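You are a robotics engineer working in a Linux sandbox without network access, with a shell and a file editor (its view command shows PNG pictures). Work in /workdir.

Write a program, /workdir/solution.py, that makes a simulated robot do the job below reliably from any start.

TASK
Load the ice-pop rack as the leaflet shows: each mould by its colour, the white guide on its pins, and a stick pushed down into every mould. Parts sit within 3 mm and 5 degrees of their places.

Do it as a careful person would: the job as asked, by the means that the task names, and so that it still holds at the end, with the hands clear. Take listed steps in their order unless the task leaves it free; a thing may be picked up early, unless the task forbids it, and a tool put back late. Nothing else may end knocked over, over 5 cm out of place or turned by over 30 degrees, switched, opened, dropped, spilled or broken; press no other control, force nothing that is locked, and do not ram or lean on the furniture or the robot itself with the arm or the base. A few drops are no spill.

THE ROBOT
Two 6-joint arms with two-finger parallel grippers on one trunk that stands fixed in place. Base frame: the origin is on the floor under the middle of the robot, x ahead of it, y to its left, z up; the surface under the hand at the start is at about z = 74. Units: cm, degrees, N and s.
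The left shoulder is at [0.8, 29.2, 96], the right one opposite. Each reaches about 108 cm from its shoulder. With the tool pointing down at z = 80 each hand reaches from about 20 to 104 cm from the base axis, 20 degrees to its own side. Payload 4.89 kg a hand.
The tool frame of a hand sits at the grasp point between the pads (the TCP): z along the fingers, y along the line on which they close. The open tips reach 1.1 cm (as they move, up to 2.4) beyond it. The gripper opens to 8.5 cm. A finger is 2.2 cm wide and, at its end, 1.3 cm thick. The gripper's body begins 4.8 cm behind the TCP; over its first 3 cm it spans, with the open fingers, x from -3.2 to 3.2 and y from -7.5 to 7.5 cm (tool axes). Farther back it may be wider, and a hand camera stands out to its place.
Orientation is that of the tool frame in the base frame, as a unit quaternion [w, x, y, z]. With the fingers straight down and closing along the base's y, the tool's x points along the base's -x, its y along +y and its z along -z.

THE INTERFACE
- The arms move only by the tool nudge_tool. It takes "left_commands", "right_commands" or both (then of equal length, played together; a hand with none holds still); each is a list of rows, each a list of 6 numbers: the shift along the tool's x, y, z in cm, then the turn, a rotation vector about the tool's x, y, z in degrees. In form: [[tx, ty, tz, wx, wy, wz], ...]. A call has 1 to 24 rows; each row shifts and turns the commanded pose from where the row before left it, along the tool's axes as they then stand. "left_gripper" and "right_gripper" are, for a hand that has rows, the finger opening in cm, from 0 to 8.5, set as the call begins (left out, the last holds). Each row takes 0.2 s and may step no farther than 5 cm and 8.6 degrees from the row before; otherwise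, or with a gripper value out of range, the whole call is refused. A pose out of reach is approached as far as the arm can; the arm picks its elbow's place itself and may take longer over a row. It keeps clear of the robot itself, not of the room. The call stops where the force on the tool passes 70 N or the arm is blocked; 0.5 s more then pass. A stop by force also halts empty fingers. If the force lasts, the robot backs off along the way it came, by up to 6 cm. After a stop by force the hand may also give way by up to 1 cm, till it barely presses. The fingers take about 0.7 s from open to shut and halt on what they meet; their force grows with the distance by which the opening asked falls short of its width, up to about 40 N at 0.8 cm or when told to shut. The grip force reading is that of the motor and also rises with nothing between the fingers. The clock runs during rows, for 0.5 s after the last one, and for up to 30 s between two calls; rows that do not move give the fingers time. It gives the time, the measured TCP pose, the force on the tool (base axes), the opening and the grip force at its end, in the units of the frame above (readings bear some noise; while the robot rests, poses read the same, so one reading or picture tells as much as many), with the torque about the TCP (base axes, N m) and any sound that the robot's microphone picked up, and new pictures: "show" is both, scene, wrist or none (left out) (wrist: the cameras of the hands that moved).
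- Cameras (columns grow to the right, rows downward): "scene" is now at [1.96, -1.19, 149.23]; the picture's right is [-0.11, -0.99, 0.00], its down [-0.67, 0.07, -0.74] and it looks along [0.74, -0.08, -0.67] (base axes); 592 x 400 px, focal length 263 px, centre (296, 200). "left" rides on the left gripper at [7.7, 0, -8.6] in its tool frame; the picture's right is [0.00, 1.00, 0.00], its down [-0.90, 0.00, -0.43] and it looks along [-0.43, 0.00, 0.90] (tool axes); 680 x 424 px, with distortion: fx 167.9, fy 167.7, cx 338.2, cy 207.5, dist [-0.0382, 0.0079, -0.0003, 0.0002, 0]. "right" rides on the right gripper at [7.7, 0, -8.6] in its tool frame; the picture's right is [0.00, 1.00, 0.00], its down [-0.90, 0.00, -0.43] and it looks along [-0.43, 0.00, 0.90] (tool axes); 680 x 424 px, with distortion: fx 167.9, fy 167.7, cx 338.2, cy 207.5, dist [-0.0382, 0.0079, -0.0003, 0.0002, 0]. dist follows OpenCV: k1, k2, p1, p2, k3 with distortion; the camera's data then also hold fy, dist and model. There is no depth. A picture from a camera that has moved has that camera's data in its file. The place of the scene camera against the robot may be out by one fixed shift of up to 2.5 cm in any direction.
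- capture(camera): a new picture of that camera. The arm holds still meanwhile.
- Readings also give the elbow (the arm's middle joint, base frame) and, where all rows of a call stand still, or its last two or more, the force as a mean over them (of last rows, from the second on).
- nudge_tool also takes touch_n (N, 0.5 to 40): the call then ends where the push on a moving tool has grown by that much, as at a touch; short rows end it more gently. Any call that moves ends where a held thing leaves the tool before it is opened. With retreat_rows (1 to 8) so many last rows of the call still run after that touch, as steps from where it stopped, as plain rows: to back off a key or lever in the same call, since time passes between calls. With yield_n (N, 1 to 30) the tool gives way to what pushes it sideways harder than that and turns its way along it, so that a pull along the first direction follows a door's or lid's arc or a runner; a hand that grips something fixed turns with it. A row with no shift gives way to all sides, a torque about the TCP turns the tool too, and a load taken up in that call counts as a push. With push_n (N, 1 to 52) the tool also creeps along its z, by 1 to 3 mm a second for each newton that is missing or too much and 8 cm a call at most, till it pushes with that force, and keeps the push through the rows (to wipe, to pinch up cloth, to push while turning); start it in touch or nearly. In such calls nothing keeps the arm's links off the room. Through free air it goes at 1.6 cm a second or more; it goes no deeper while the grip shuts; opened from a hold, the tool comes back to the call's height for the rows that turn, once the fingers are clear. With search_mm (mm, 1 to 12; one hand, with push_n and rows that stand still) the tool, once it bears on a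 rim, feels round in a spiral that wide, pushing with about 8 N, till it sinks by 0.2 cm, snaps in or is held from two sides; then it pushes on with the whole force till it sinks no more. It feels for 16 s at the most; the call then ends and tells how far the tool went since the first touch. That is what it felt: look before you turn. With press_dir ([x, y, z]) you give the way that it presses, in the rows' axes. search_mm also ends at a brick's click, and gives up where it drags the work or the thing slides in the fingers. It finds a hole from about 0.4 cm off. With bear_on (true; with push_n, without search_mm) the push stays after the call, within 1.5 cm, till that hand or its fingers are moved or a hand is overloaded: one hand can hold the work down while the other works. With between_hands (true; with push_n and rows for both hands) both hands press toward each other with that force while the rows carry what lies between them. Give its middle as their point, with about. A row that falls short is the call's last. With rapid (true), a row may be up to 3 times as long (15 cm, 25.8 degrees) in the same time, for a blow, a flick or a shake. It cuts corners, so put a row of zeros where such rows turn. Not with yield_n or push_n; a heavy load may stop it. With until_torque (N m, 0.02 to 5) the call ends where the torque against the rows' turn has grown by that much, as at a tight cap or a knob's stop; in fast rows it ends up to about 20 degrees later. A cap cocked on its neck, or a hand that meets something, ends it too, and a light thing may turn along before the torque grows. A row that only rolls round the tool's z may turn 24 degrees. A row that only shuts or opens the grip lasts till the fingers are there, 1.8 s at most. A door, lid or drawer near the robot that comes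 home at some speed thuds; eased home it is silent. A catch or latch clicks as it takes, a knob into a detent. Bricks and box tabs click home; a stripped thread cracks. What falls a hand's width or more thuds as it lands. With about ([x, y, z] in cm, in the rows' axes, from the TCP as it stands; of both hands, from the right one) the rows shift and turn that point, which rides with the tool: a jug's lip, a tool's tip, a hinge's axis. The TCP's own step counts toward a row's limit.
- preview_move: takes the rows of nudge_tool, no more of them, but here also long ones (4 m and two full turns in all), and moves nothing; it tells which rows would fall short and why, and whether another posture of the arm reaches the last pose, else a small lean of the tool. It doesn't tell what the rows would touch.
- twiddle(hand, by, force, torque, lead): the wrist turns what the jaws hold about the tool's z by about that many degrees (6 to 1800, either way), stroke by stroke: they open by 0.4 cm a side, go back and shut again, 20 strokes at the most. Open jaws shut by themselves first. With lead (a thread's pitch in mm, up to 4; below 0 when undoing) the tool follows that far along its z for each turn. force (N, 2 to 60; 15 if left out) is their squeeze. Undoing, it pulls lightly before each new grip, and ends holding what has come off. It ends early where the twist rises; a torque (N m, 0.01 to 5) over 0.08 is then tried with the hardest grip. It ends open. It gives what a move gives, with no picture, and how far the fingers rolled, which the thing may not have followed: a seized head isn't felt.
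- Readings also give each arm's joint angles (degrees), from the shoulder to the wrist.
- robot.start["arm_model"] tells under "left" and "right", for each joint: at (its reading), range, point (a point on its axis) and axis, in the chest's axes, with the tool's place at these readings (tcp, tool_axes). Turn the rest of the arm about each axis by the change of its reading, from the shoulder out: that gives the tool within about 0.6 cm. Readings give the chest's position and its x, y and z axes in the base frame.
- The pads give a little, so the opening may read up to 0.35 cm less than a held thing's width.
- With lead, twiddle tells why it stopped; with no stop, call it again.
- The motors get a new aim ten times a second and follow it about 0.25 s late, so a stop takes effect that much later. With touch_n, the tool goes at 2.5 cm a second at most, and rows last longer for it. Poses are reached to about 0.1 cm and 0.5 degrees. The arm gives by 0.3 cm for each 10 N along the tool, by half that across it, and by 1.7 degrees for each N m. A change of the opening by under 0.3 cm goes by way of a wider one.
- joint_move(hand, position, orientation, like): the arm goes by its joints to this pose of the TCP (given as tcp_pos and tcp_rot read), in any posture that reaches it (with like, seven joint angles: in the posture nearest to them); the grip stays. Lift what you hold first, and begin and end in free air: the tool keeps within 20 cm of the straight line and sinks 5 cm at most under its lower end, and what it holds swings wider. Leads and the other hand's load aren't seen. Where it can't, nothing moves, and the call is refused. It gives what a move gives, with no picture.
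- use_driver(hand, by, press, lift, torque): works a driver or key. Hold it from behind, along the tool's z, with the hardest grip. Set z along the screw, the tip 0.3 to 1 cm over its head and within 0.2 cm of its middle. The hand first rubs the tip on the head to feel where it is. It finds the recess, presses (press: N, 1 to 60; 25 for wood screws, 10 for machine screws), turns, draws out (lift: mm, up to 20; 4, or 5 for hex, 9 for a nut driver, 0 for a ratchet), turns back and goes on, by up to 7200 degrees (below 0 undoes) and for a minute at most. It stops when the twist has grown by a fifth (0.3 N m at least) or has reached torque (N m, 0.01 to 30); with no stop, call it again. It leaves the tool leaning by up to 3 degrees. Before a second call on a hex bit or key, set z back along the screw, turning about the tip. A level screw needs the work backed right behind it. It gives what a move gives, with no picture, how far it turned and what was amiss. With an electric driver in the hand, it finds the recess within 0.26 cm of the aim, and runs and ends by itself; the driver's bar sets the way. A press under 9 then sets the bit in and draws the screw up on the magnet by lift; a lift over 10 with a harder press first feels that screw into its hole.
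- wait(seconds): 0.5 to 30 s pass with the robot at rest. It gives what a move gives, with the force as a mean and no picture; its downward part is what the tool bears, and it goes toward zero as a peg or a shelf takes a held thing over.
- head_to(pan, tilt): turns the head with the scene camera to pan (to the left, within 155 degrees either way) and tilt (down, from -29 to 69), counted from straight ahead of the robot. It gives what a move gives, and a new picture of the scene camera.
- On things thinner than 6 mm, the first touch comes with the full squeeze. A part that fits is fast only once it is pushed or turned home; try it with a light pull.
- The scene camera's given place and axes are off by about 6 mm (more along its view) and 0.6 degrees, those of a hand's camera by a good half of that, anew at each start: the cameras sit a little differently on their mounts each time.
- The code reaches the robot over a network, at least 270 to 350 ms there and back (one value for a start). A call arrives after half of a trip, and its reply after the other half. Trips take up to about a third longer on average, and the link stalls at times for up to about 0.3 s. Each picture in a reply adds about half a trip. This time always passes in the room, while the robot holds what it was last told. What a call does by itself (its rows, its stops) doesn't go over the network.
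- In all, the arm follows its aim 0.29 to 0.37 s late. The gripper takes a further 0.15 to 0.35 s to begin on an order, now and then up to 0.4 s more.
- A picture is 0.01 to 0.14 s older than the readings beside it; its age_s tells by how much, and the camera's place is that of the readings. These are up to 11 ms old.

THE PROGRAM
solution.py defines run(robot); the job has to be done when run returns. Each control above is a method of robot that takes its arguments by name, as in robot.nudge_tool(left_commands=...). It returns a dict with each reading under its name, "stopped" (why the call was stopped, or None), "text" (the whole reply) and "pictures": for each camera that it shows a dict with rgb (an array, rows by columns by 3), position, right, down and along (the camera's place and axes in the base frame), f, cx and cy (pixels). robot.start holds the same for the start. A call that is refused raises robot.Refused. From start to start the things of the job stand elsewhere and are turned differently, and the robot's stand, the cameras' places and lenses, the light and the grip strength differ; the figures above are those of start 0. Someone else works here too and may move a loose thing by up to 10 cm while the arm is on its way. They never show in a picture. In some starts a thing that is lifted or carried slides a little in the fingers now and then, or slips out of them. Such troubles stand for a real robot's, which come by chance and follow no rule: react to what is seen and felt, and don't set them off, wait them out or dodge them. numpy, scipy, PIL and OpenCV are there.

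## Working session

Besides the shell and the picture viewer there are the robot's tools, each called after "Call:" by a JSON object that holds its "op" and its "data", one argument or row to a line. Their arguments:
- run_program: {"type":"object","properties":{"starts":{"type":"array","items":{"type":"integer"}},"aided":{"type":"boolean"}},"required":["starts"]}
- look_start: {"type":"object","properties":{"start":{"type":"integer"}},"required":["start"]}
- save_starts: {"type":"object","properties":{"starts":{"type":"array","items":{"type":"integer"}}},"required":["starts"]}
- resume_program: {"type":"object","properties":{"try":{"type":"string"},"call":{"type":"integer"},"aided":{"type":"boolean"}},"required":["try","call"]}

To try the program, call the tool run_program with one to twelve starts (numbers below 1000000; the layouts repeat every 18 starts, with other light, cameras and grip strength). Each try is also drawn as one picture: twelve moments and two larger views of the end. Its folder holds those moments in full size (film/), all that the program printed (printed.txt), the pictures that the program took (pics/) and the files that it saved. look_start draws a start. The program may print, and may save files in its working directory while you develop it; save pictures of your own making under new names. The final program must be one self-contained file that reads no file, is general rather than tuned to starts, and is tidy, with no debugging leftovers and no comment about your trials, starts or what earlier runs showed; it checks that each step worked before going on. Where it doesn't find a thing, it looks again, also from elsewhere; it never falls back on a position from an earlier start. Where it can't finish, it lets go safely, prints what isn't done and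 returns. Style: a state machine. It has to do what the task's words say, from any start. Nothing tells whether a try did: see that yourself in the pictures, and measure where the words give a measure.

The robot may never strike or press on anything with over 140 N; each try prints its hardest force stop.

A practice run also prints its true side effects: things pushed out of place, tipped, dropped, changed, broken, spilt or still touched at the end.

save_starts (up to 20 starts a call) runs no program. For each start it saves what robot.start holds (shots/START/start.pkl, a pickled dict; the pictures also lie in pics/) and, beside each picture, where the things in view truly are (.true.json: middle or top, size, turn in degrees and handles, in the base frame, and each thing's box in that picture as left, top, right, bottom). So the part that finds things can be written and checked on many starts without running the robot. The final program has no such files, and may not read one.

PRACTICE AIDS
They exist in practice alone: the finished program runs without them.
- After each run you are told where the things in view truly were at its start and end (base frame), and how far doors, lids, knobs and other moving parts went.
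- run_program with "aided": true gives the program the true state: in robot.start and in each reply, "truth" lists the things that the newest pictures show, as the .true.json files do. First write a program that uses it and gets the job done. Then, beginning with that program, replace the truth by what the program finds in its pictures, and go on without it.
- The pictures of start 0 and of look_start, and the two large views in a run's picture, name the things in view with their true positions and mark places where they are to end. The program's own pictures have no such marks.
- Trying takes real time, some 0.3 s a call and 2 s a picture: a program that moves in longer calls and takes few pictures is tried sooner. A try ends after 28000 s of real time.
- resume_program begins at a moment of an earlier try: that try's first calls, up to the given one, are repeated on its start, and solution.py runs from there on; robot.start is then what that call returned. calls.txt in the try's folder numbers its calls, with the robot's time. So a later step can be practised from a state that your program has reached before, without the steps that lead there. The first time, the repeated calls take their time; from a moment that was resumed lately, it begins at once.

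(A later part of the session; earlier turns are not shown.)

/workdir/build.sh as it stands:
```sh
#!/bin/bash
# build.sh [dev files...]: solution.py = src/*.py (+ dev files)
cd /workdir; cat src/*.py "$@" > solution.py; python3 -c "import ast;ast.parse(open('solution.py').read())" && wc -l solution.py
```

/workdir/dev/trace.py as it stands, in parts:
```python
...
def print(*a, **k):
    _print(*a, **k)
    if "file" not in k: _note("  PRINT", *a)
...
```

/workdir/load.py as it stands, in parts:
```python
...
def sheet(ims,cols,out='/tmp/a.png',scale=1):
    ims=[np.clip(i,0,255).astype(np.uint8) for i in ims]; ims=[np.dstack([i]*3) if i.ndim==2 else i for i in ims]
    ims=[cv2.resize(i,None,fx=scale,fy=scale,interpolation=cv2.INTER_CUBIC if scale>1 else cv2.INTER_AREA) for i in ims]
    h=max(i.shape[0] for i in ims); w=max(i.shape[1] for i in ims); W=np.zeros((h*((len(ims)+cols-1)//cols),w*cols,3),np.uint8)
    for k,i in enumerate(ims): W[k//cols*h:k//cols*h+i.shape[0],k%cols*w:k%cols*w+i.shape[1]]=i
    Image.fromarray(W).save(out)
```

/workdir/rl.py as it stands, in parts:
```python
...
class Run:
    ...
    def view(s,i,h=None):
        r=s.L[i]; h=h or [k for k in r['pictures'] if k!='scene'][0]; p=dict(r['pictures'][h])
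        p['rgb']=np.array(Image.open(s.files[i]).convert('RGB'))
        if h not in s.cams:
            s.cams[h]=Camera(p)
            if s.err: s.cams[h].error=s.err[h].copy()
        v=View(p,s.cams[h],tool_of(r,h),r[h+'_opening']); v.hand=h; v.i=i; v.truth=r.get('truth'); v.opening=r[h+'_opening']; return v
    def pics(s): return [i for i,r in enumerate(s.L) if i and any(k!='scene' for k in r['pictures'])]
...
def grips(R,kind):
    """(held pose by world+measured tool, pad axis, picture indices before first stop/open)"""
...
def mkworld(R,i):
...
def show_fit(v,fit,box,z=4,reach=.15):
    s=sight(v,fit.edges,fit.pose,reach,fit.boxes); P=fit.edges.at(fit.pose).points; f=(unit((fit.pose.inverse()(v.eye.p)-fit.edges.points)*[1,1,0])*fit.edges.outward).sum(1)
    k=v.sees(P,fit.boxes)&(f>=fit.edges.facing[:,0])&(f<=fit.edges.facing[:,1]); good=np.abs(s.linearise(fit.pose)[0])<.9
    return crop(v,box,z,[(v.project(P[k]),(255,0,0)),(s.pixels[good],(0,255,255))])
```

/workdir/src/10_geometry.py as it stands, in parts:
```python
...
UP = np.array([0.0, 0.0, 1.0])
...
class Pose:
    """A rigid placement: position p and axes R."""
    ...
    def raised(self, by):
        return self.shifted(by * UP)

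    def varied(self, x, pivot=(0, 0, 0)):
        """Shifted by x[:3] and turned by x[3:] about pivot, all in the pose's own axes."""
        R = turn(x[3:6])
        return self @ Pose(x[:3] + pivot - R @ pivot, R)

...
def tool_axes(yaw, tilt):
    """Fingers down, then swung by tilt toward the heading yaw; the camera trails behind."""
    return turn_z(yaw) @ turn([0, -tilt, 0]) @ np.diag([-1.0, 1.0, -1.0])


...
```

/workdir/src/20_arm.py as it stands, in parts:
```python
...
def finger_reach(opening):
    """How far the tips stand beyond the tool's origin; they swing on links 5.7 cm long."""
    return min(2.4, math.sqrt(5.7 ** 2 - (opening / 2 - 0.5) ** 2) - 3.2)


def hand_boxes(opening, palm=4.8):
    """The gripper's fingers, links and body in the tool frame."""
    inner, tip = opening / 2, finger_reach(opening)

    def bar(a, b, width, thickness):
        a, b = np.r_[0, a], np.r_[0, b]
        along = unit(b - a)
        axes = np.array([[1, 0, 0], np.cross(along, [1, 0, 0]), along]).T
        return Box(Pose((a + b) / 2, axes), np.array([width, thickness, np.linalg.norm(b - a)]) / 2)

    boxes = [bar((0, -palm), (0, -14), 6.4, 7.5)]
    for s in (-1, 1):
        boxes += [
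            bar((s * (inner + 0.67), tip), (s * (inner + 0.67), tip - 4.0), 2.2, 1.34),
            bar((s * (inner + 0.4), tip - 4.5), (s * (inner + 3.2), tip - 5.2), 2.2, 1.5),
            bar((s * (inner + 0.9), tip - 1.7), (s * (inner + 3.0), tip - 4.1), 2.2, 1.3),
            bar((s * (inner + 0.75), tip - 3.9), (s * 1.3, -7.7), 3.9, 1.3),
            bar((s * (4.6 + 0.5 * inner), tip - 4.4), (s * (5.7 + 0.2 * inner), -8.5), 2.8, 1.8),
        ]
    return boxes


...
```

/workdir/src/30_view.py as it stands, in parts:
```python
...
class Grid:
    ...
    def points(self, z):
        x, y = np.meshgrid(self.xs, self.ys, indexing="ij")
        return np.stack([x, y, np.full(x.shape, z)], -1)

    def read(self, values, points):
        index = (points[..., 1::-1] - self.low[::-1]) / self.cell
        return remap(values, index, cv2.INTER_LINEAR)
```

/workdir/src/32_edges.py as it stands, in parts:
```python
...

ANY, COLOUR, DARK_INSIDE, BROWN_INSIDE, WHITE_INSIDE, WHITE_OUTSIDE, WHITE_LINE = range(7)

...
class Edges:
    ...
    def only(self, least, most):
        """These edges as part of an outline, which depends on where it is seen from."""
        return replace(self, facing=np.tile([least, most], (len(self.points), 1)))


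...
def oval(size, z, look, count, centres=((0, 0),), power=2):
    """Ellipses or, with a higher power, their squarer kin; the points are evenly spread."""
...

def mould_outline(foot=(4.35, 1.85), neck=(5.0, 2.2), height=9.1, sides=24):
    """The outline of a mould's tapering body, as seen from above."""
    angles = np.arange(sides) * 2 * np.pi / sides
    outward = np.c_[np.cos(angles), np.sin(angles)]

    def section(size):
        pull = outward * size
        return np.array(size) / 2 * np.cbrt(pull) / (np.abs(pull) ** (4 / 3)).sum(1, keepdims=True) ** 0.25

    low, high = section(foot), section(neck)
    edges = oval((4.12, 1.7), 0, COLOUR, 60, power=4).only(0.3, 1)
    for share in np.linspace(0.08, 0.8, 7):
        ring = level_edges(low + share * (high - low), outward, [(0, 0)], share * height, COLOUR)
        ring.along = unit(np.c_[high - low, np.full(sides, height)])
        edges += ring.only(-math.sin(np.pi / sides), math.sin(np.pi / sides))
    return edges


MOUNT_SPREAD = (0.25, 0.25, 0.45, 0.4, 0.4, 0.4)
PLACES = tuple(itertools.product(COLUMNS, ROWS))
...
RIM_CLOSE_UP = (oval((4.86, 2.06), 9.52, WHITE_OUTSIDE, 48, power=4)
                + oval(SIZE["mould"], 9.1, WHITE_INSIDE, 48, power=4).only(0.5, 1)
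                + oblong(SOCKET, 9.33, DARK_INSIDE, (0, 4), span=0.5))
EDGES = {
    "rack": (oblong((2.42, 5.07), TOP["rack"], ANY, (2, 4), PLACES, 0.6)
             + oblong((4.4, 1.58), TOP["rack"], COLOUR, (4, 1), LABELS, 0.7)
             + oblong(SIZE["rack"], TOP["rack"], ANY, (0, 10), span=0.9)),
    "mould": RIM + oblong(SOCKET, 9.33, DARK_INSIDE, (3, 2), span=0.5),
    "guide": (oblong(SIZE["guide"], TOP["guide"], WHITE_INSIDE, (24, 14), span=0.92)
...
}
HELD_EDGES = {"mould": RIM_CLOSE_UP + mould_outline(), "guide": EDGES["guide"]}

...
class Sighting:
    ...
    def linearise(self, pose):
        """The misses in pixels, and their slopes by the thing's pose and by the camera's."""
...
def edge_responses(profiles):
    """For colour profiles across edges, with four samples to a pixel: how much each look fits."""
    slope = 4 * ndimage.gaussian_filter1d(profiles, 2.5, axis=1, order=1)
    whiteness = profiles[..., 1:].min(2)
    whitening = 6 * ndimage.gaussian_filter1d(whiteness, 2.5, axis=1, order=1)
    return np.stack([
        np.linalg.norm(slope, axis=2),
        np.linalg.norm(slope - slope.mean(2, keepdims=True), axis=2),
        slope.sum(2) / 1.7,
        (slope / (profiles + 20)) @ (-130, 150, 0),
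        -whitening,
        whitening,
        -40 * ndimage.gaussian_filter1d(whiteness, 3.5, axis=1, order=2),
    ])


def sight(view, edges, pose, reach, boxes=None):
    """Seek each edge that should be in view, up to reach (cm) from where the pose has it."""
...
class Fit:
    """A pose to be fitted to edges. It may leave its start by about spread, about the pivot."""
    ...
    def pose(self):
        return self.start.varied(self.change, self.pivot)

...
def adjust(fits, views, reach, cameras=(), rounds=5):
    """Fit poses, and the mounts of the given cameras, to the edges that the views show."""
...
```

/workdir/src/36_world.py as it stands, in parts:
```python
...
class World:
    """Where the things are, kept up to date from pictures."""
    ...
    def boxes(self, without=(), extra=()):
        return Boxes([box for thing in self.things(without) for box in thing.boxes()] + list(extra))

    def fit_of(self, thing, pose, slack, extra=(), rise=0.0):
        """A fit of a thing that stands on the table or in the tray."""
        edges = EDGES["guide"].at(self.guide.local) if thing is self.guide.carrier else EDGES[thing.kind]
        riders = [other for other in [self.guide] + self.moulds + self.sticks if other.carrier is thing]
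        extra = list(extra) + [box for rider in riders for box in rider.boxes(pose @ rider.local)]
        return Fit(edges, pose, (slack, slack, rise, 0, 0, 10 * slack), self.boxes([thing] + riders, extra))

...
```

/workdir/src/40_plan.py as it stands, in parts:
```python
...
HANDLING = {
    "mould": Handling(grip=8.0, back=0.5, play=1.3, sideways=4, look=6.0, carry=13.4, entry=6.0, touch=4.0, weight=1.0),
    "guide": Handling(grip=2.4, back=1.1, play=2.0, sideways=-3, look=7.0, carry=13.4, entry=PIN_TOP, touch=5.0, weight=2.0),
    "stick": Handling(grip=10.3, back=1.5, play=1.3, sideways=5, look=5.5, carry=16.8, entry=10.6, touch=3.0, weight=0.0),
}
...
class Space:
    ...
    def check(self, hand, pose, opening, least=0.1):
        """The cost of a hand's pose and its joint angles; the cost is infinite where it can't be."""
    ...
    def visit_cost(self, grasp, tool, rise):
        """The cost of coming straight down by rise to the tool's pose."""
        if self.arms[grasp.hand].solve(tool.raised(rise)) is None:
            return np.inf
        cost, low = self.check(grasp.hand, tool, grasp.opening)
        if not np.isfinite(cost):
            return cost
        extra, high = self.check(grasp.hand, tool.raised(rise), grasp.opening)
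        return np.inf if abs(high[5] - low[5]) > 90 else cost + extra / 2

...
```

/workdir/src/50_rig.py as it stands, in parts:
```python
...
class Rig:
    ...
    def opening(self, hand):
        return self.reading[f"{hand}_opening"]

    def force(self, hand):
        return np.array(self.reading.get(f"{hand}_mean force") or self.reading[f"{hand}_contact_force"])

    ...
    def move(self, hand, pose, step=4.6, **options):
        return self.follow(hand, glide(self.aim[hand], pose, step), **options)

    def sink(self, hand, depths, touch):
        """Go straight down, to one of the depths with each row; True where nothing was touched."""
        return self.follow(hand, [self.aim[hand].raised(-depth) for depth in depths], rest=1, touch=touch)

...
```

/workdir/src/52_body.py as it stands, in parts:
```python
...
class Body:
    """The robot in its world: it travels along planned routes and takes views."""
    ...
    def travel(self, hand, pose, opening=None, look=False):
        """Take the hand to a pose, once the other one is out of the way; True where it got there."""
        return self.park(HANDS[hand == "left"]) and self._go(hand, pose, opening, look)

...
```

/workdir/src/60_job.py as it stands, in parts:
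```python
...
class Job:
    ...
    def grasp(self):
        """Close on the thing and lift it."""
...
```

Call:
{"op": "run_program", "data": {
  "starts": [2,3,4,5,6,8],
  "aided": true
}}

```text
start 2: the program ran to its end; ended at 191 s after 54 calls; force stops 0; side effects: none; picture: runs/009_start2/film.png
truly, at the start (base frame, cm): ice-pop rack middle [76.4, -18.7, 79.9], turned -91.0 degrees; mamey mould middle [83.5, 7.0, 79.2], turned -95.0 degrees; mamey mould middle [65.9, 13.2, 78.7], turned -29.0 degrees; lime mould middle [83.1, 1.8, 79.2], turned -95.0 degrees; lime mould middle [82.8, 26.3, 78.7], turned 107.0 degrees; hibiscus mould middle [83.9, 12.2, 79.2], turned -95.0 degrees; hibiscus mould middle [75.1, 2.4, 79.2], turned -95.0 degrees; pineapple mould middle [84.3, 17.3, 79.2], turned -95.0 degrees; pineapple mould middle [75.5, 7.6, 79.2], turned -95.0 degrees; slotted stick guide middle [96.8, -25.1, 75.7], turned -93.0 degrees; ice-pop stick middle [78.2, -36.4, 80.4], turned -85.0 degrees; ice-pop stick middle [83.2, -36.2, 80.4], turned -85.0 degrees; ice-pop stick middle [78.5, -40.0, 80.4], turned -85.0 degrees; ice-pop stick middle [83.5, -39.7, 80.4], turned -85.0 degrees; ice-pop stick middle [78.9, -43.5, 80.4], turned -85.0 degrees; ice-pop stick middle [83.9, -43.3, 80.4], turned -85.0 degrees
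truly, at the end (base frame, cm): ice-pop rack middle [76.4, -18.7, 79.9], turned -91.0 degrees; mamey mould middle [83.5, 7.0, 79.2], turned -95.0 degrees; mamey mould middle [80.0, -10.4, 79.5], turned -91.0 degrees; lime mould middle [83.1, 1.8, 79.2], turned -95.0 degrees; lime mould middle [73.1, -15.8, 79.4], turned 90.0 degrees; hibiscus mould middle [83.9, 12.2, 79.2], turned -95.0 degrees; hibiscus mould middle [75.1, 2.4, 79.2], turned -95.0 degrees; pineapple mould middle [84.3, 17.3, 79.2], turned -95.0 degrees; pineapple mould middle [75.5, 7.6, 79.2], turned -95.0 degrees; slotted stick guide middle [96.8, -25.1, 75.7], turned -93.0 degrees; ice-pop stick middle [78.2, -36.4, 80.4], turned -85.0 degrees; ice-pop stick middle [83.2, -36.2, 80.4], turned -85.0 degrees; ice-pop stick middle [78.5, -40.0, 80.4], turned -85.0 degrees; ice-pop stick middle [83.5, -39.7, 80.4], turned -85.0 degrees; ice-pop stick middle [78.9, -43.5, 80.4], turned -85.0 degrees; ice-pop stick middle [83.9, -43.3, 80.4], turned -85.0 degrees
No way was found to move a mamey mould.
Not in the rack: mamey mould, lime mould, pineapple mould, hibiscus mould, hibiscus mould, pineapple mould, guide, stick, stick, stick, stick, stick, stick, stick, stick

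start 3: the program ran to its end; ended at 252 s after 72 calls; force stops 0; side effects: none; picture: runs/009_start3/film.png
truly, at the start (base frame, cm): ice-pop rack middle [82.9, -12.9, 79.9], turned -98.0 degrees; mamey mould middle [89.2, 12.9, 79.2], turned -90.0 degrees; mamey mould middle [71.7, 16.4, 78.7], turned -41.0 degrees; lime mould middle [89.2, 7.7, 79.2], turned -90.0 degrees; lime mould middle [80.8, 33.0, 78.7], turned 170.0 degrees; hibiscus mould middle [89.2, 18.1, 79.2], turned -90.0 degrees; hibiscus mould middle [72.5, 6.5, 78.7], turned -106.0 degrees; pineapple mould middle [89.2, 23.3, 79.2], turned -90.0 degrees; pineapple mould middle [81.2, 12.9, 79.2], turned -90.0 degrees; slotted stick guide middle [102.7, -2.1, 75.7], turned -93.0 degrees; ice-pop stick middle [79.5, -34.4, 80.4], turned -101.0 degrees; ice-pop stick middle [84.4, -35.6, 80.4], turned -101.0 degrees; ice-pop stick middle [78.8, -38.0, 80.4], turned -101.0 degrees; ice-pop stick middle [83.7, -39.1, 80.4], turned -101.0 degrees; ice-pop stick middle [78.2, -41.5, 80.4], turned -101.0 degrees; ice-pop stick middle [83.0, -42.7, 80.4], turned -101.0 degrees
truly, at the end (base frame, cm): ice-pop rack middle [82.9, -12.9, 79.9], turned -98.0 degrees; mamey mould middle [89.2, 12.9, 79.2], turned -90.0 degrees; mamey mould middle [87.6, -5.2, 79.4], turned -99.0 degrees; lime mould middle [89.2, 7.7, 79.2], turned -90.0 degrees; lime mould middle [79.9, -9.7, 79.4], turned 81.0 degrees; hibiscus mould middle [89.2, 18.1, 79.2], turned -90.0 degrees; hibiscus mould middle [72.5, 6.5, 78.7], turned -106.0 degrees; pineapple mould middle [89.2, 23.3, 79.2], turned -90.0 degrees; pineapple mould middle [81.2, 12.9, 79.2], turned -90.0 degrees; slotted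 stick guide middle [101.9, -4.0, 75.7], turned -97.0 degrees; ice-pop stick middle [79.5, -34.4, 80.4], turned -101.0 degrees; ice-pop stick middle [84.4, -35.6, 80.4], turned -101.0 degrees; ice-pop stick middle [78.8, -38.0, 80.4], turned -101.0 degrees; ice-pop stick middle [83.7, -39.1, 80.4], turned -101.0 degrees; ice-pop stick middle [78.2, -41.5, 80.4], turned -101.0 degrees; ice-pop stick middle [83.0, -42.7, 80.4], turned -101.0 degrees
No way was found to move a mamey mould.
Not in the rack: mamey mould, lime mould, pineapple mould, hibiscus mould, hibiscus mould, pineapple mould, guide, stick, stick, stick, stick, stick, stick, stick, stick

start 4: the program ran to its end; ended at 189 s after 52 calls; force stops 0; side effects: none; picture: runs/009_start4/film.png
truly, at the start (base frame, cm): ice-pop rack middle [75.5, -13.2, 79.9], turned -89.0 degrees; mamey mould middle [83.9, 12.1, 79.2], turned -93.0 degrees; mamey mould middle [76.2, 17.7, 79.2], turned -93.0 degrees; lime mould middle [96.1, 9.2, 78.7], turned 28.0 degrees; lime mould middle [74.0, 33.2, 78.7], turned -161.0 degrees; hibiscus mould middle [84.2, 17.3, 79.2], turned -93.0 degrees; hibiscus mould middle [75.7, 7.3, 79.2], turned -93.0 degrees; pineapple mould middle [96.8, 18.2, 78.7], turned -43.0 degrees; pineapple mould middle [75.9, 12.5, 79.2], turned -93.0 degrees; slotted stick guide middle [95.1, -11.8, 75.7], turned 98.0 degrees; ice-pop stick middle [77.2, -37.3, 80.4], turned -60.0 degrees; ice-pop stick middle [81.7, -35.0, 80.4], turned -60.0 degrees; ice-pop stick middle [79.0, -40.4, 80.4], turned -60.0 degrees; ice-pop stick middle [83.5, -38.1, 80.4], turned -60.0 degrees; ice-pop stick middle [80.8, -43.6, 80.4], turned -60.0 degrees; ice-pop stick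 middle [85.3, -41.3, 80.4], turned -60.0 degrees
truly, at the end (base frame, cm): ice-pop rack middle [75.5, -13.2, 79.9], turned -89.0 degrees; mamey mould middle [83.9, 12.1, 79.2], turned -93.0 degrees; mamey mould middle [76.2, 17.7, 79.2], turned -93.0 degrees; lime mould middle [72.0, -10.6, 79.4], turned 91.0 degrees; lime mould middle [79.0, -10.5, 79.5], turned 92.0 degrees; hibiscus mould middle [84.2, 17.3, 79.2], turned -93.0 degrees; hibiscus mould middle [75.7, 7.3, 79.2], turned -93.0 degrees; pineapple mould middle [96.8, 18.2, 78.7], turned -43.0 degrees; pineapple mould middle [75.9, 12.5, 79.2], turned -93.0 degrees; slotted stick guide middle [95.1, -11.8, 75.7], turned 98.0 degrees; ice-pop stick middle [77.2, -37.3, 80.4], turned -60.0 degrees; ice-pop stick middle [81.7, -35.0, 80.4], turned -60.0 degrees; ice-pop stick middle [79.0, -40.4, 80.4], turned -60.0 degrees; ice-pop stick middle [83.5, -38.1, 80.4], turned -60.0 degrees; ice-pop stick middle [80.8, -43.6, 80.4], turned -60.0 degrees; ice-pop stick middle [85.3, -41.3, 80.4], turned -60.0 degrees
No way was found to move a mamey mould.
Not in the rack: mamey mould, mamey mould, pineapple mould, hibiscus mould, hibiscus mould, pineapple mould, guide, stick, stick, stick, stick, stick, stick, stick, stick

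start 5: the program ran to its end; ended at 200 s after 56 calls; force stops 0; side effects: none; picture: runs/009_start5/film.png
truly, at the start (base frame, cm): ice-pop rack middle [70.8, -11.9, 79.9], turned -94.0 degrees; mamey mould middle [80.0, 11.7, 79.2], turned -96.0 degrees; mamey mould middle [72.6, 17.6, 79.2], turned -96.0 degrees; lime mould middle [79.5, 6.5, 79.2], turned -96.0 degrees; lime mould middle [73.3, 27.8, 78.7], turned 170.0 degrees; hibiscus mould middle [80.5, 16.8, 79.2], turned -96.0 degrees; hibiscus mould middle [71.5, 7.3, 79.2], turned -96.0 degrees; pineapple mould middle [88.8, 22.5, 78.7], turned -96.0 degrees; pineapple mould middle [64.5, 11.2, 78.7], turned -38.0 degrees; slotted stick guide middle [89.1, -12.0, 75.7], turned -89.0 degrees; ice-pop stick middle [77.9, -29.3, 80.4], turned -91.0 degrees; ice-pop stick middle [82.9, -29.6, 80.4], turned -91.0 degrees; ice-pop stick middle [77.8, -32.9, 80.4], turned -91.0 degrees; ice-pop stick middle [82.8, -33.2, 80.4], turned -91.0 degrees; ice-pop stick middle [77.8, -36.5, 80.4], turned -91.0 degrees; ice-pop stick middle [82.8, -36.8, 80.4], turned -91.0 degrees
truly, at the end (base frame, cm): ice-pop rack middle [70.9, -11.9, 79.9], turned -94.0 degrees; mamey mould middle [80.0, 11.7, 79.2], turned -96.0 degrees; mamey mould middle [68.0, -3.4, 79.4], turned -94.0 degrees; lime mould middle [79.5, 6.5, 79.2], turned -96.0 degrees; lime mould middle [74.5, -9.4, 79.4], turned 86.0 degrees; hibiscus mould middle [80.5, 16.8, 79.2], turned -96.0 degrees; hibiscus mould middle [71.5, 7.3, 79.2], turned -96.0 degrees; pineapple mould middle [88.8, 22.5, 78.7], turned -96.0 degrees; pineapple mould middle [64.5, 11.2, 78.7], turned -38.0 degrees; slotted stick guide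 middle [89.1, -12.0, 75.7], turned -89.0 degrees; ice-pop stick middle [77.9, -29.3, 80.4], turned -91.0 degrees; ice-pop stick middle [82.9, -29.6, 80.4], turned -91.0 degrees; ice-pop stick middle [77.8, -32.9, 80.4], turned -91.0 degrees; ice-pop stick middle [82.8, -33.2, 80.4], turned -91.0 degrees; ice-pop stick middle [77.8, -36.5, 80.4], turned -91.0 degrees; ice-pop stick middle [82.8, -36.8, 80.4], turned -91.0 degrees
The lime mould stopped 5.3 cm above its place.
No way was found to move a mamey mould.
Not in the rack: mamey mould, lime mould, hibiscus mould, hibiscus mould, pineapple mould, pineapple mould, guide, stick, stick, stick, stick, stick, stick, stick, stick

start 6: the program ran to its end; ended at 203 s after 51 calls; force stops 0; side effects: none; picture: runs/009_start6/film.png
truly, at the start (base frame, cm): ice-pop rack middle [71.1, -17.5, 79.9], turned -83.0 degrees; mamey mould middle [79.2, 7.9, 79.2], turned -90.0 degrees; mamey mould middle [63.6, 16.2, 78.7], turned -169.0 degrees; lime mould middle [79.2, 2.7, 79.2], turned -90.0 degrees; lime mould middle [77.3, 25.7, 78.7], turned 103.0 degrees; hibiscus mould middle [79.2, 13.1, 79.2], turned -90.0 degrees; hibiscus mould middle [71.2, 2.7, 79.2], turned -90.0 degrees; pineapple mould middle [79.2, 18.3, 79.2], turned -90.0 degrees; pineapple mould middle [62.4, 5.9, 78.7], turned -57.0 degrees; slotted stick guide middle [93.1, -14.3, 75.7], turned -88.0 degrees; ice-pop stick middle [77.0, -38.5, 80.4], turned -80.0 degrees; ice-pop stick middle [82.0, -37.8, 80.4], turned -80.0 degrees; ice-pop stick middle [77.7, -42.0, 80.4], turned -80.0 degrees; ice-pop stick middle [82.6, -41.4, 80.4], turned -80.0 degrees; ice-pop stick middle [78.3, -45.6, 80.4], turned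 -80.0 degrees; ice-pop stick middle [83.3, -44.9, 80.4], turned -80.0 degrees
truly, at the end (base frame, cm): ice-pop rack middle [71.1, -17.5, 79.9], turned -83.0 degrees; mamey mould middle [79.2, 7.9, 79.2], turned -90.0 degrees; mamey mould middle [66.8, -9.7, 79.4], turned 96.0 degrees; lime mould middle [79.2, 2.7, 79.2], turned -90.0 degrees; lime mould middle [74.2, -14.4, 79.4], turned 96.0 degrees; hibiscus mould middle [79.2, 13.1, 79.2], turned -90.0 degrees; hibiscus mould middle [71.2, 2.7, 79.2], turned -90.0 degrees; pineapple mould middle [79.2, 18.3, 79.2], turned -90.0 degrees; pineapple mould middle [62.4, 5.9, 78.7], turned -57.0 degrees; slotted stick guide middle [93.1, -14.3, 75.7], turned -88.0 degrees; ice-pop stick middle [77.0, -38.5, 80.4], turned -80.0 degrees; ice-pop stick middle [82.0, -37.8, 80.4], turned -80.0 degrees; ice-pop stick middle [77.7, -42.0, 80.4], turned -80.0 degrees; ice-pop stick middle [82.6, -41.4, 80.4], turned -80.0 degrees; ice-pop stick middle [78.3, -45.6, 80.4], turned -80.0 degrees; ice-pop stick middle [83.3, -44.9, 80.4], turned -80.0 degrees
No way was found to move a mamey mould.
Not in the rack: mamey mould, lime mould, hibiscus mould, hibiscus mould, pineapple mould, pineapple mould, guide, stick, stick, stick, stick, stick, stick, stick, stick

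start 8: the program ran to its end; ended at 329 s after 106 calls; force stops 0; side effects: pop lime is still touched; picture: runs/009_start8/film.png
truly, at the start (base frame, cm): ice-pop rack middle [71.7, -20.8, 79.9], turned -90.0 degrees; mamey mould middle [79.2, 2.9, 79.2], turned -90.0 degrees; mamey mould middle [71.2, 8.1, 79.2], turned -90.0 degrees; lime mould middle [90.7, -4.5, 78.7], turned -138.0 degrees; lime mould middle [63.3, 15.0, 78.7], turned -7.0 degrees; hibiscus mould middle [79.2, 8.1, 79.2], turned -90.0 degrees; hibiscus mould middle [71.2, -2.3, 79.2], turned -90.0 degrees; pineapple mould middle [79.6, 24.4, 78.7], turned -126.0 degrees; pineapple mould middle [71.2, 2.9, 79.2], turned -90.0 degrees; slotted stick guide middle [90.0, -22.0, 75.7], turned -90.0 degrees; ice-pop stick middle [73.5, -39.8, 80.4], turned -80.0 degrees; ice-pop stick middle [78.5, -39.2, 80.4], turned -80.0 degrees; ice-pop stick middle [74.1, -43.4, 80.4], turned -80.0 degrees; ice-pop stick middle [79.1, -42.7, 80.4], turned -80.0 degrees; ice-pop stick middle [74.8, -46.9, 80.4], turned -80.0 degrees; ice-pop stick middle [79.7, -46.3, 80.4], turned -80.0 degrees
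truly, at the end (base frame, cm): ice-pop rack middle [71.7, -20.8, 79.9], turned -90.0 degrees; mamey mould middle [79.2, 2.9, 79.2], turned -90.0 degrees; mamey mould middle [71.2, 8.1, 79.2], turned -90.0 degrees; lime mould middle [38.9, 45.1, 104.8], turned -90.0 degrees; lime mould middle [75.1, -18.1, 79.4], turned -90.0 degrees; hibiscus mould middle [79.2, 8.1, 79.2], turned -90.0 degrees; hibiscus mould middle [71.2, -2.3, 79.2], turned -90.0 degrees; pineapple mould middle [79.6, 24.4, 78.7], turned -126.0 degrees; pineapple mould middle [71.2, 2.9, 79.2], turned -90.0 degrees; slotted stick guide middle [90.0, -22.0, 75.7], turned -90.0 degrees; ice-pop stick middle [73.5, -39.8, 80.4], turned -80.0 degrees; ice-pop stick middle [78.5, -39.2, 80.4], turned -80.0 degrees; ice-pop stick middle [74.1, -43.4, 80.4], turned -80.0 degrees; ice-pop stick middle [79.1, -42.7, 80.4], turned -80.0 degrees; ice-pop stick middle [74.8, -46.9, 80.4], turned -80.0 degrees; ice-pop stick middle [79.7, -46.3, 80.4], turned -80.0 degrees
The lime mould stopped 5.5 cm above its place.
The lime mould stopped 5.5 cm above its place.
The lime mould stopped 5.5 cm above its place.
The lime mould stopped 5.5 cm above its place.
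The lime mould stopped 5.5 cm above its place.
The lime mould stopped 5.6 cm above its place.
The lime mould stopped 5.5 cm above its place.
The lime mould stopped 5.5 cm above its place.
The lime mould stopped 5.6 cm above its place.
The lime mould stopped 5.7 cm above its place.
Not in the rack: mamey mould, mamey mould, lime mould, pineapple mould, hibiscus mould, hibiscus mould, pineapple mould, guide, stick, stick, stick, stick, stick, stick, stick, stick
```

```bash
cd /workdir; cat > dev/probe.py <<'EOF'

def run(robot):
    w=World(); b=Body(robot,w); rig=b.rig; h='right'
    pin=np.array([64.7,-0.3,85.8])
    b.travel(h,Pose(pin+[0,-3,8],tool_axes(0,0)),1.5)
    for op in (0.0,1.5,3.7):
        rig.move(h,Pose(pin+[0,-3,4],tool_axes(0,0)),opening=op,rest=5); out=[]
        for x,d in ((0,1.8),(0,2.2),(0,2.6),(0,3.0),(0,3.4),(0,3.8),(0,4.4),(1.0,2.6),(1.5,2.6),(1.8,1.0)):
            rig.move(h,Pose(pin+[x,-(op/2+d),3.0],tool_axes(0,0)),rest=1); rig.move(h,rig.aim[h].raised(-1.5),rest=1)
            ok=rig.sink(h,np.arange(.2,4.7,.2),3.0); p=rig.pose(h).p
            out.append(f"x{x} d{pin[1]-p[1]-rig.opening(h)/2:.1f} z{p[2]-pin[2]:.1f}{'free' if ok else ''} Fy{rig.force(h)[1]:.0f}")
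            rig.move(h,rig.aim[h].raised(pin[2]+3-rig.aim[h].p[2]))
        print(op,'; '.join(out))
EOF
./build.sh dev/probe.py; grep -v "track rack\|APPROACH ->\|CARRY ->\|RELEASE ->\|GRASP ->\|find" runs/009_start8/trace.txt | cut -c1-200 | sed -n '9,19p'
```

```text
1540 solution.py
[33 130]   stands lime mould True 0.88/42 d[-0.18 -0.04  0.34  0.15  0.02 -0.9 ] err [0.03 0.05 0.05] lean 0.0/0 dyaw -0.0
[33 130] CHOOSE -> APPROACH cpu 1.6 lime mould at [90.71 -4.48 73.91] left w2.4 tilt 20 yaw -48 cost 2.6 final True goal [2.75 3.4  0.7 ]
[35 140]   track lime mould True 0.79/42 d[ 0.05  0.03  0.   -0.    0.   -0.26] err [-0.05  0.04 -0.04] lean 0.0/0 dyaw -0.4
[36 143]   track lime mould False 0.60/42 d[-0.05 -0.02  0.    0.    0.   -0.75] err [-0.05  0.04 -0.04] lean 0.0/0 dyaw -0.4
[43 161]   track_held lime mould True 0.69/54 d[-0.04 -0.05 -0.02 -0.31  0.42  0.1 ] 0.75/48 d[ 0.92 -0.05  0.32  0.13  1.56  0.15] err [-0.01  0.03 -0.11] lean 0.7/0 dyaw -0.0 local [2.68 0.1  7.95]
[45 171]   track_held lime mould True 0.74/54 d[-0.02 -0.05 -0.   -0.14  0.02  0.1 ] 0.83/48 d[1.16 0.01 0.41 0.43 0.48 0.2 ] err [-1.32  0.08  0.4 ] lean 3.5/0 dyaw 0.3 local [4.03 0.02 6.93]
[49 185]   press True 6.26->6.25 [-0.8  0.2  3.2] [-1.1  0.5  6.7]
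[49 185]   PRINT The lime mould stopped 5.5 cm above its place.
[51 188]   track_held lime mould True 0.78/49 d[-0.16  0.01 -0.05  0.1   0.53  0.08] err [-1.2   0.08  0.31] lean 0.4/3 dyaw -0.2 local [ 3.84 -0.01  7.07]
[55 196]   press True 6.22->6.22 [0.1 0.4 3.1] [-0.4  0.6  5.1]
[55 196]   PRINT The lime mould stopped 5.5 cm above its place.
```

Call:
{"op": "run_program", "data": {
  "starts": [7],
  "aided": true
}}

```text
start 7: the program ran to its end; ended at 263 s after 125 calls; force stops 0; side effects: none; picture: runs/010_start7/film.png
truly, at the start (base frame, cm): ice-pop rack middle [64.7, -12.5, 79.9], turned -90.0 degrees; mamey mould middle [81.4, 10.2, 78.7], turned 170.0 degrees; mamey mould middle [63.6, 16.0, 79.2], turned -92.0 degrees; lime mould middle [71.3, 5.4, 79.2], turned -92.0 degrees; lime mould middle [64.1, 34.1, 78.7], turned -57.0 degrees; hibiscus mould middle [71.6, 15.8, 79.2], turned -92.0 degrees; hibiscus mould middle [63.3, 5.6, 79.2], turned -92.0 degrees; pineapple mould middle [88.8, 26.5, 78.7], turned 120.0 degrees; pineapple mould middle [63.4, 10.8, 79.2], turned -92.0 degrees; slotted stick guide middle [85.8, -10.3, 75.7], turned -93.0 degrees; ice-pop stick middle [71.8, -29.8, 80.4], turned -96.0 degrees; ice-pop stick middle [76.7, -30.6, 80.4], turned -96.0 degrees; ice-pop stick middle [71.4, -33.4, 80.4], turned -96.0 degrees; ice-pop stick middle [76.3, -34.2, 80.4], turned -96.0 degrees; ice-pop stick middle [71.0, -37.0, 80.4], turned -96.0 degrees; ice-pop stick middle [75.9, -37.7, 80.4], turned -96.0 degrees
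truly, at the end (base frame, cm): ice-pop rack middle [64.7, -12.5, 79.9], turned -90.0 degrees; mamey mould middle [81.4, 10.2, 78.7], turned 170.0 degrees; mamey mould middle [63.6, 16.0, 79.2], turned -92.0 degrees; lime mould middle [71.3, 5.4, 79.2], turned -92.0 degrees; lime mould middle [64.1, 34.1, 78.7], turned -57.0 degrees; hibiscus mould middle [71.6, 15.8, 79.2], turned -92.0 degrees; hibiscus mould middle [63.3, 5.6, 79.2], turned -92.0 degrees; pineapple mould middle [88.8, 26.5, 78.7], turned 120.0 degrees; pineapple mould middle [63.4, 10.8, 79.2], turned -92.0 degrees; slotted stick guide middle [85.8, -10.3, 75.7], turned -93.0 degrees; ice-pop stick middle [71.8, -29.8, 80.4], turned -96.0 degrees; ice-pop stick middle [76.7, -30.6, 80.4], turned -96.0 degrees; ice-pop stick middle [71.4, -33.4, 80.4], turned -96.0 degrees; ice-pop stick middle [76.3, -34.2, 80.4], turned -96.0 degrees; ice-pop stick middle [71.0, -37.0, 80.4], turned -96.0 degrees; ice-pop stick middle [75.9, -37.7, 80.4], turned -96.0 degrees
0.0 x0 d1.9 z-0.7 Fy-1; x0 d2.1 z-0.8 Fy1; x0 d2.6 z-0.2 Fy0; x0 d2.9 z-0.2 Fy0; x0 d3.4 z-0.4 Fy-0; x0 d3.8 z-1.6 Fy-0; x0 d4.5 z-3.0free Fy0; x1.0 d2.6 z-1.9 Fy0; x1.5 d2.7 z-3.0free Fy-0; x1.8 d1.1 z0.8 Fy1
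1.5 x0 d1.9 z0.6 Fy-0; x0 d2.2 z-1.7 Fy1; x0 d2.5 z-0.8 Fy1; x0 d3.1 z-0.5 Fy0; x0 d3.4 z-0.5 Fy-0; x0 d3.9 z-1.1 Fy0; x0 d4.4 z-3.1free Fy0; x1.0 d2.6 z-2.4 Fy0; x1.5 d2.6 z-3.1free Fy-1; x1.8 d1.1 z0.8 Fy-0
3.7 x0 d1.8 z0.5 Fy-1; x0 d2.2 z-1.9 Fy-0; x0 d2.5 z-1.8 Fy3; x0 d3.1 z-1.2 Fy0; x0 d3.5 z-1.1 Fy-1; x0 d3.9 z-1.4 Fy-1; x0 d4.5 z-3.0 Fy1; x1.0 d2.6 z-3.0free Fy-0; x1.5 d2.6 z-3.2free Fy-1; x1.8 d1.1 z0.7 Fy0
```

```bash
cd /workdir; python3 - <<'EOF'
s=open('src/20_arm.py').read()
s=s.replace("            bar((s * (inner + 0.4), tip - 4.5), (s * (inner + 3.2), tip - 5.2), 2.2, 1.5),\n            bar((s * (inner + 0.9), tip - 1.7), (s * (inner + 3.0), tip - 4.1), 2.2, 1.3),\n",
"            bar((s * (inner + 0.4), tip - 4.5), (s * knuckle_y, knuckle_z - 2.0), 2.2, 1.5),\n            bar((s * knuckle_y, knuckle_z), (s * knuckle_y, knuckle_z - 3.3), 1.8, 1.7),\n")
s=s.replace("    inner, tip = opening / 2, finger_reach(opening)\n","    inner, tip = opening / 2, finger_reach(opening)\n    knuckle_y, knuckle_z = min(2.95 + 1.22 * inner, 7.0), -0.1 - 0.49 * inner\n")
open('src/20_arm.py','w').write(s)
s=open('src/40_plan.py').read()
s=s.replace("grip=10.3, back=1.5","grip=10.4, back=1.6").replace("grip=8.0, back=0.5","grip=9.1, back=0.5")
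s=s.replace('''        extra, high = self.check(grasp.hand, tool.raised(rise), grasp.opening)
''','''        cost = max(cost, self.check(grasp.hand, tool, grasp.width)[0])
        extra, high = self.check(grasp.hand, tool.raised(rise), grasp.opening)
''')
open('src/40_plan.py','w').write(s)
EOF
python3 - <<'EOF'
exec(open('rl.py').read())
HANDLING['mould'].grip=8.0
R=Run('009_start8'); held,g,js,f=grips(R,'mould')[1]; ims=[]
w=mkworld(R,34); m=min(w.moulds,key=lambda m:np.linalg.norm(m.pose.p-[90.7,-4.5,74])); v=R.view(36); fit=w.fit_of(m,m.pose,.5); adjust([fit],[v],.6); ims.append(show_fit(v,fit,(300,130,380,270),6))
v=R.view(45)
for d in ([0,0,0,0,0,0],[1.3,0,.4,0,3,0]):
    fit=Fit(HELD_EDGES['mould'],(v.tool@held).varied(np.array(d),8*UP),(.5,.1,.5,.7,4,.7),pivot=8*UP); adjust([fit],[v],.3); print(fit.support,fit.sought); ims.append(show_fit(v,fit,(300,165,380,305),6))
sheet(ims,3)
EOF
time python3 tplan.py 2 3 4 | cut -c1-600
```

```text
0.7407407407407407 54
0.8936170212765957 47
2 m:rF-0/-1=0.0[13,10] m:lF-0/-1=0.0[14,6] l:rF5/-1=0.3[4,5] l:lF5/-1=0.2[10,11] p:rF-0/-1=0.0[7,9] h:rF-0/-1=0.0[8,7] h:lF15/-1=1.2[8,9] p:lF25/-1=3.4[10,11] g:rL10/-1=0.6[5,6] s:rF-0/-1=0.0[7,4] s:rF-0/-1=0.0[4,6] s:rF-0/-1=0.0[5,6] s:rF-0/-1=0.0[6,7] s:rF-0/-1=2.6[9,6] s:rF-0/-1=3.2[5,7] s:rL15/-91=7.2[13,9] s:rL15/89=6.5[8,25] 10.9
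3 g:rL-40/180=31.3>>[102.  -4.][27,2] m:rF10/-8=0.6[26,9] m:lF5/-8=0.3[14,6] l:lF10/-8=2.1[5,6] l:lF25/-8=2.7[14,13] h:rF-0/-8=0.0[25,25] h:lF15/-8=1.1[8,9] p:rF15/-8=1.6[8,9] p:lF20/-8=2.7[10,11] g:rL-35/172=11.3[34,6] s:rF-0/-8=0.0[27,5] s:rF-0/-8=0.0[5,6] s:rF20/-8=1.9[7,8] s:rF30/-8=4.2[8,9] s:rL15/82=6.5[14,26] s:rL15/82=7.2[26,26] s:rL20/82=8.7[26,26] s:rL25/82=7.8[26,26] 13.4
4 m:lF-0/1=0.0[12,6] m:lF-0/1=0.0[5,6] l:lF10/1=0.6[16,16] l:lF25/1=3.2[10,10] p:rF5/1=0.4[14,9] h:rF-0/1=0.0[8,7] h:lF5/1=0.2[8,9] p:lF30/1=4.4[11,12] g:rL10/1=1.4[5,6] s:rF10/1=0.6[22,22] s:rF-0/1=0.0[22,22] s:rF10/1=0.6[22,22] s:rF20/1=2.2[22,22] s:rL15/-89=6.5[10,7] s:rL20/91=7.6[7,22] s:rL25/-89=8.0[22,10] s:rL30/-89=8.6[10,11] 5.9
real	1m46.074s
user	1m43.951s
sys	0m1.560s
```

View /tmp/a.png

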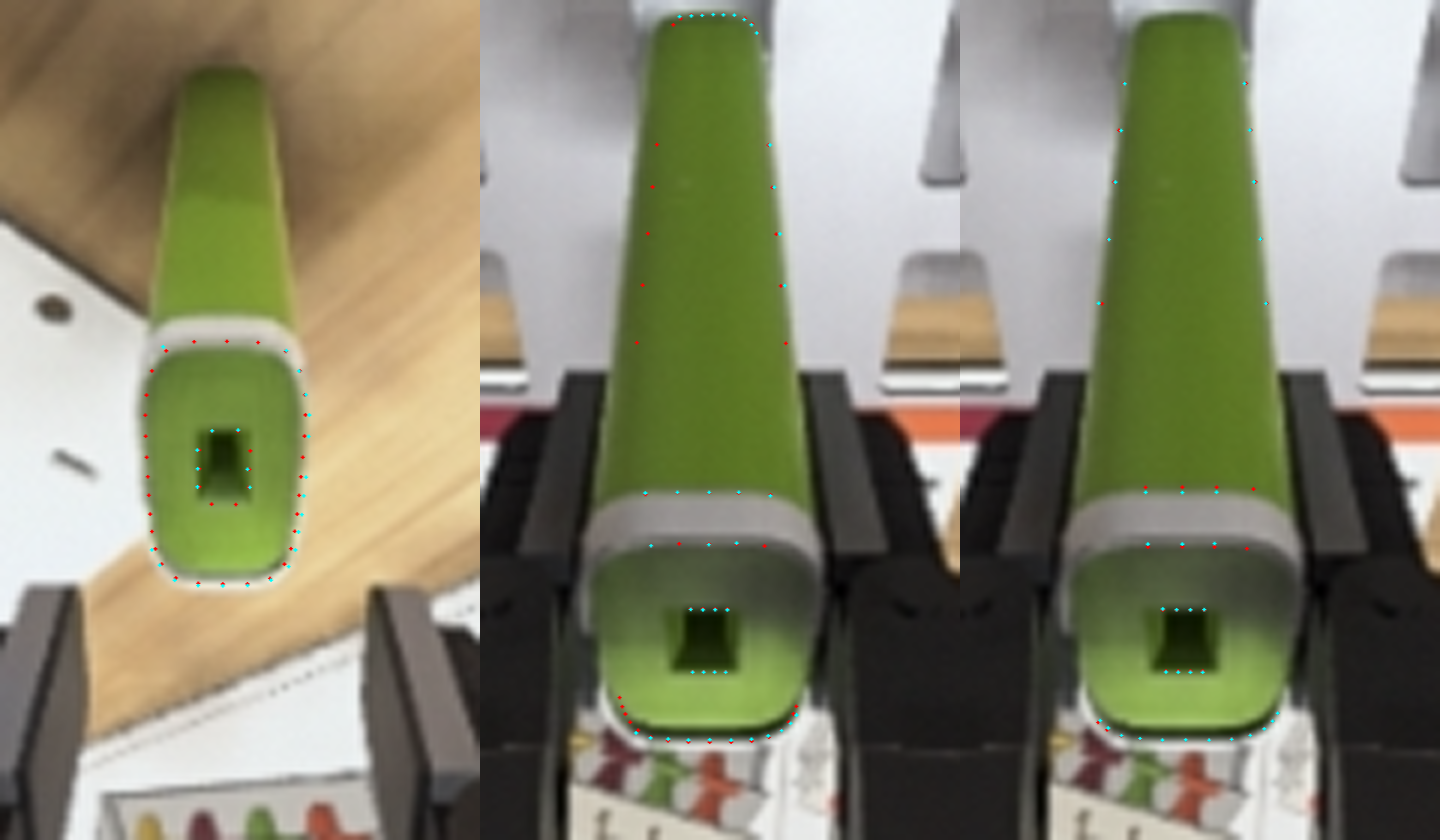

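```bash
cd /workdir; python3 - <<'EOF'
s=open('src/32_edges.py').read()
s=s.replace("ANY, COLOUR, DARK_INSIDE, BROWN_INSIDE, WHITE_INSIDE, WHITE_OUTSIDE, WHITE_LINE = range(7)","ANY, COLOUR, DARK_INSIDE, BROWN_INSIDE, VIVID_INSIDE, WHITE_INSIDE, WHITE_OUTSIDE, WHITE_LINE = range(8)")
s=s.replace("        -whitening,\n","        -500 * ndimage.gaussian_filter1d(np.ptp(profiles, axis=2) / (profiles.max(2) + 30), 2.5, axis=1, order=1),\n        -whitening,\n")
s=s.replace("oval((4.12, 1.7), 0, COLOUR,","oval((4.12, 1.7), 0, VIVID_INSIDE,").replace("share * height, COLOUR)","share * height, VIVID_INSIDE)")
open('src/32_edges.py','w').write(s)
EOF
cat > t20.py <<'EOF'
exec(open('rl.py').read())
HANDLING['mould'].grip=8.0
E=mould_outline(); allr={}
for run in ['008_start0','008_start1','008_start7']+['009_start%d'%k for k in (2,3,4,5,6,8)]:
    R=Run(run); res={}
    for held,g,js,f in grips(R,'mould'):
        for j in js[:2]:
            v=R.view(j); pose=v.tool@held; s=sight(v,E,pose,.3); m,bp,_=s.linearise(pose)
            for z in np.unique(s.points[:,2]):
                k=s.points[:,2]==z
                if z==0:
                    k&=np.abs(s.points[:,1])<.5
                    if k.any(): res.setdefault(0,[]).append(np.median(-m[k]/bp[k,0]*np.sign(s.points[k,0])))
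                elif k.sum()==2: res.setdefault(round(z,1),[]).append((-m[k]/bp[k,1]*np.sign(s.points[k,1])).sum())
    print(run,' '.join(f'{z}:{np.median(x):+.2f}' for z,x in sorted(res.items())))
EOF
python3 t20.py
```

```text
008_start0 0:+0.00 0.7:+0.32 1.8:+0.22 2.9:+0.27 4.0:+0.23 5.1:+0.18 6.2:-0.02 7.3:-0.01
008_start1 0:+0.00 0.7:+0.19 1.8:+0.13 2.9:+0.11 4.0:+0.10 5.1:+0.10 6.2:+0.06 7.3:+0.25
008_start7 0:+0.01 0.7:-0.04 1.8:+0.02 2.9:+0.02 4.0:+0.03 5.1:+0.03 6.2:+0.02
009_start2 0:+0.05 0.7:+0.04 1.8:+0.06 2.9:+0.08 4.0:+0.09 6.2:-0.23
009_start3 0:-0.04 0.7:+0.18 1.8:+0.17 2.9:+0.19 4.0:+0.14 5.1:+0.17
009_start4 0:+0.01 0.7:+0.20 1.8:+0.23 2.9:+0.36 4.0:+0.29 5.1:+0.29
009_start5 0:+0.00 0.7:+0.04 1.8:-0.00 2.9:-0.00 4.0:-0.00 5.1:+0.03 6.2:+0.06 7.3:+0.06
009_start6 0:+0.00 0.7:+0.35 1.8:+0.42 2.9:+0.42 4.0:+0.06 5.1:+0.05 6.2:+0.07
009_start8 0:-0.07 0.7:+0.24 1.8:+0.26 2.9:+0.27 4.0:+0.28 5.1:+0.22 6.2:-0.01
```

```bash
cd /workdir; cp src/32_edges.py /tmp/32_edges_old.py; python3 - <<'EOF'
s=open('src/32_edges.py').read()
a=s.index("def mould_outline("); b=s.index("MOUNT_SPREAD =")
open('dev/mould_outline.txt','w').write(s[a:b])
s=s[:a]+s[b:]
s=s.replace('"mould": RIM_CLOSE_UP + mould_outline()','"mould": RIM_CLOSE_UP + oval((4.12, 1.7), 0, VIVID_INSIDE, 72, power=4).only(0.5, 1)')
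open('src/32_edges.py','w').write(s)
EOF
cat > t21.py <<'EOF'
exec(open('rl.py').read())
HANDLING['mould'].grip=8.0
for run in ['008_start0','008_start1','008_start7']+['009_start%d'%k for k in (2,3,4,5,6,8)]:
    R=Run(run); H=[]; A={}
    for held,g,js,f in grips(R,'mould'):
        for j in js[:2]:
            v=R.view(j); fit=Fit(HELD_EDGES['mould'],v.tool@held,(.5,.1,.5,.7,4,.7),pivot=8*UP); adjust([fit],[v],.3,rounds=3); H.append([fit.support,np.linalg.norm((fit.pose.p-fit.start.p)[:2]),abs(fit.change[2]),abs(fit.change[4])])
        P=R.pics(); k=P.index(js[0])
        for n,j in enumerate(P[k-3:k]):
            v=R.view(j); w=mkworld(R,P[k-1]); m=min(w.moulds,key=lambda m:np.linalg.norm(m.pose(8*UP)-R.view(P[k-1]).tool.p))
            t=min([t for t in v.truth if 'mould' in t['name']],key=lambda t:np.linalg.norm(m.pose(4.75*UP)-t['centre']))
            for nm,E in (('far',EDGES['mould']),('near',RIM_CLOSE_UP)):
                fit=Fit(E,m.pose,(.5,.5,0,0,0,5),w.boxes([m])); adjust([fit],[v],.6); A.setdefault((n,nm),[]).append([fit.support,np.linalg.norm((fit.pose.p-t['centre'])[:2])])
    H=np.array(H); print(run,'held min sup %.2f'%H[:,0].min(),'max',H[:,1:].max(0),'|',' '.join(f'{k[0]}{k[1][0]} {np.min(x,0)[0]:.2f}/{np.max(x,0)[1]:.2f}' for k,x in A.items()))
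EOF
python3 t21.py
```

```text
008_start0 held min sup 0.81 max [0.16 0.12 0.62] | 0f 0.76/0.11 0n 0.75/0.11 1f 0.76/0.13 1n 0.65/0.13 2f 0.55/0.76 2n 0.50/0.18
008_start1 held min sup 0.31 max [0.46 0.37 2.92] | 0f 0.93/0.14 0n 0.86/0.14 1f 0.69/0.15 1n 0.86/0.16 2f 0.67/0.25 2n 0.62/0.19
008_start7 held min sup 0.89 max [0.09 0.06 0.28] | 0f 0.95/0.10 0n 1.00/0.11 1f 0.74/0.11 1n 0.71/0.10 2f 0.56/0.12 2n 0.60/0.19
009_start2 held min sup 0.86 max [0.21 0.04 0.19] | 0f 0.88/0.05 0n 1.00/0.07 1f 0.81/0.07 1n 0.95/0.07 2f 0.66/0.08 2n 0.74/0.11
009_start3 held min sup 0.85 max [0.2  0.05 0.67] | 0f 0.93/0.13 0n 1.00/0.13 1f 0.86/0.14 1n 0.89/0.12 2f 0.76/0.16 2n 0.69/0.14
009_start4 held min sup 0.90 max [0.08 0.03 0.32] | 0f 0.90/0.07 0n 1.00/0.08 1f 0.69/0.09 1n 0.71/0.06 2f 0.55/0.06 2n 0.70/0.11
009_start5 held min sup 0.92 max [0.03 0.02 0.13] | 0f 1.00/0.06 0n 1.00/0.06 1f 0.93/0.06 1n 0.84/0.08 2f 0.71/0.06 2n 0.65/0.12
009_start6 held min sup 0.86 max [0.04 0.03 0.16] | 0f 1.00/0.09 0n 1.00/0.08 1f 0.83/0.06 1n 0.81/0.07 2f 0.71/0.08 2n 0.59/0.06
009_start8 held min sup 0.82 max [0.12 0.06 0.3 ] | 0f 0.79/0.07 0n 1.00/0.07 1f 0.60/0.04 1n 0.73/0.08 2f 0.48/0.13 2n 0.68/0.11
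```

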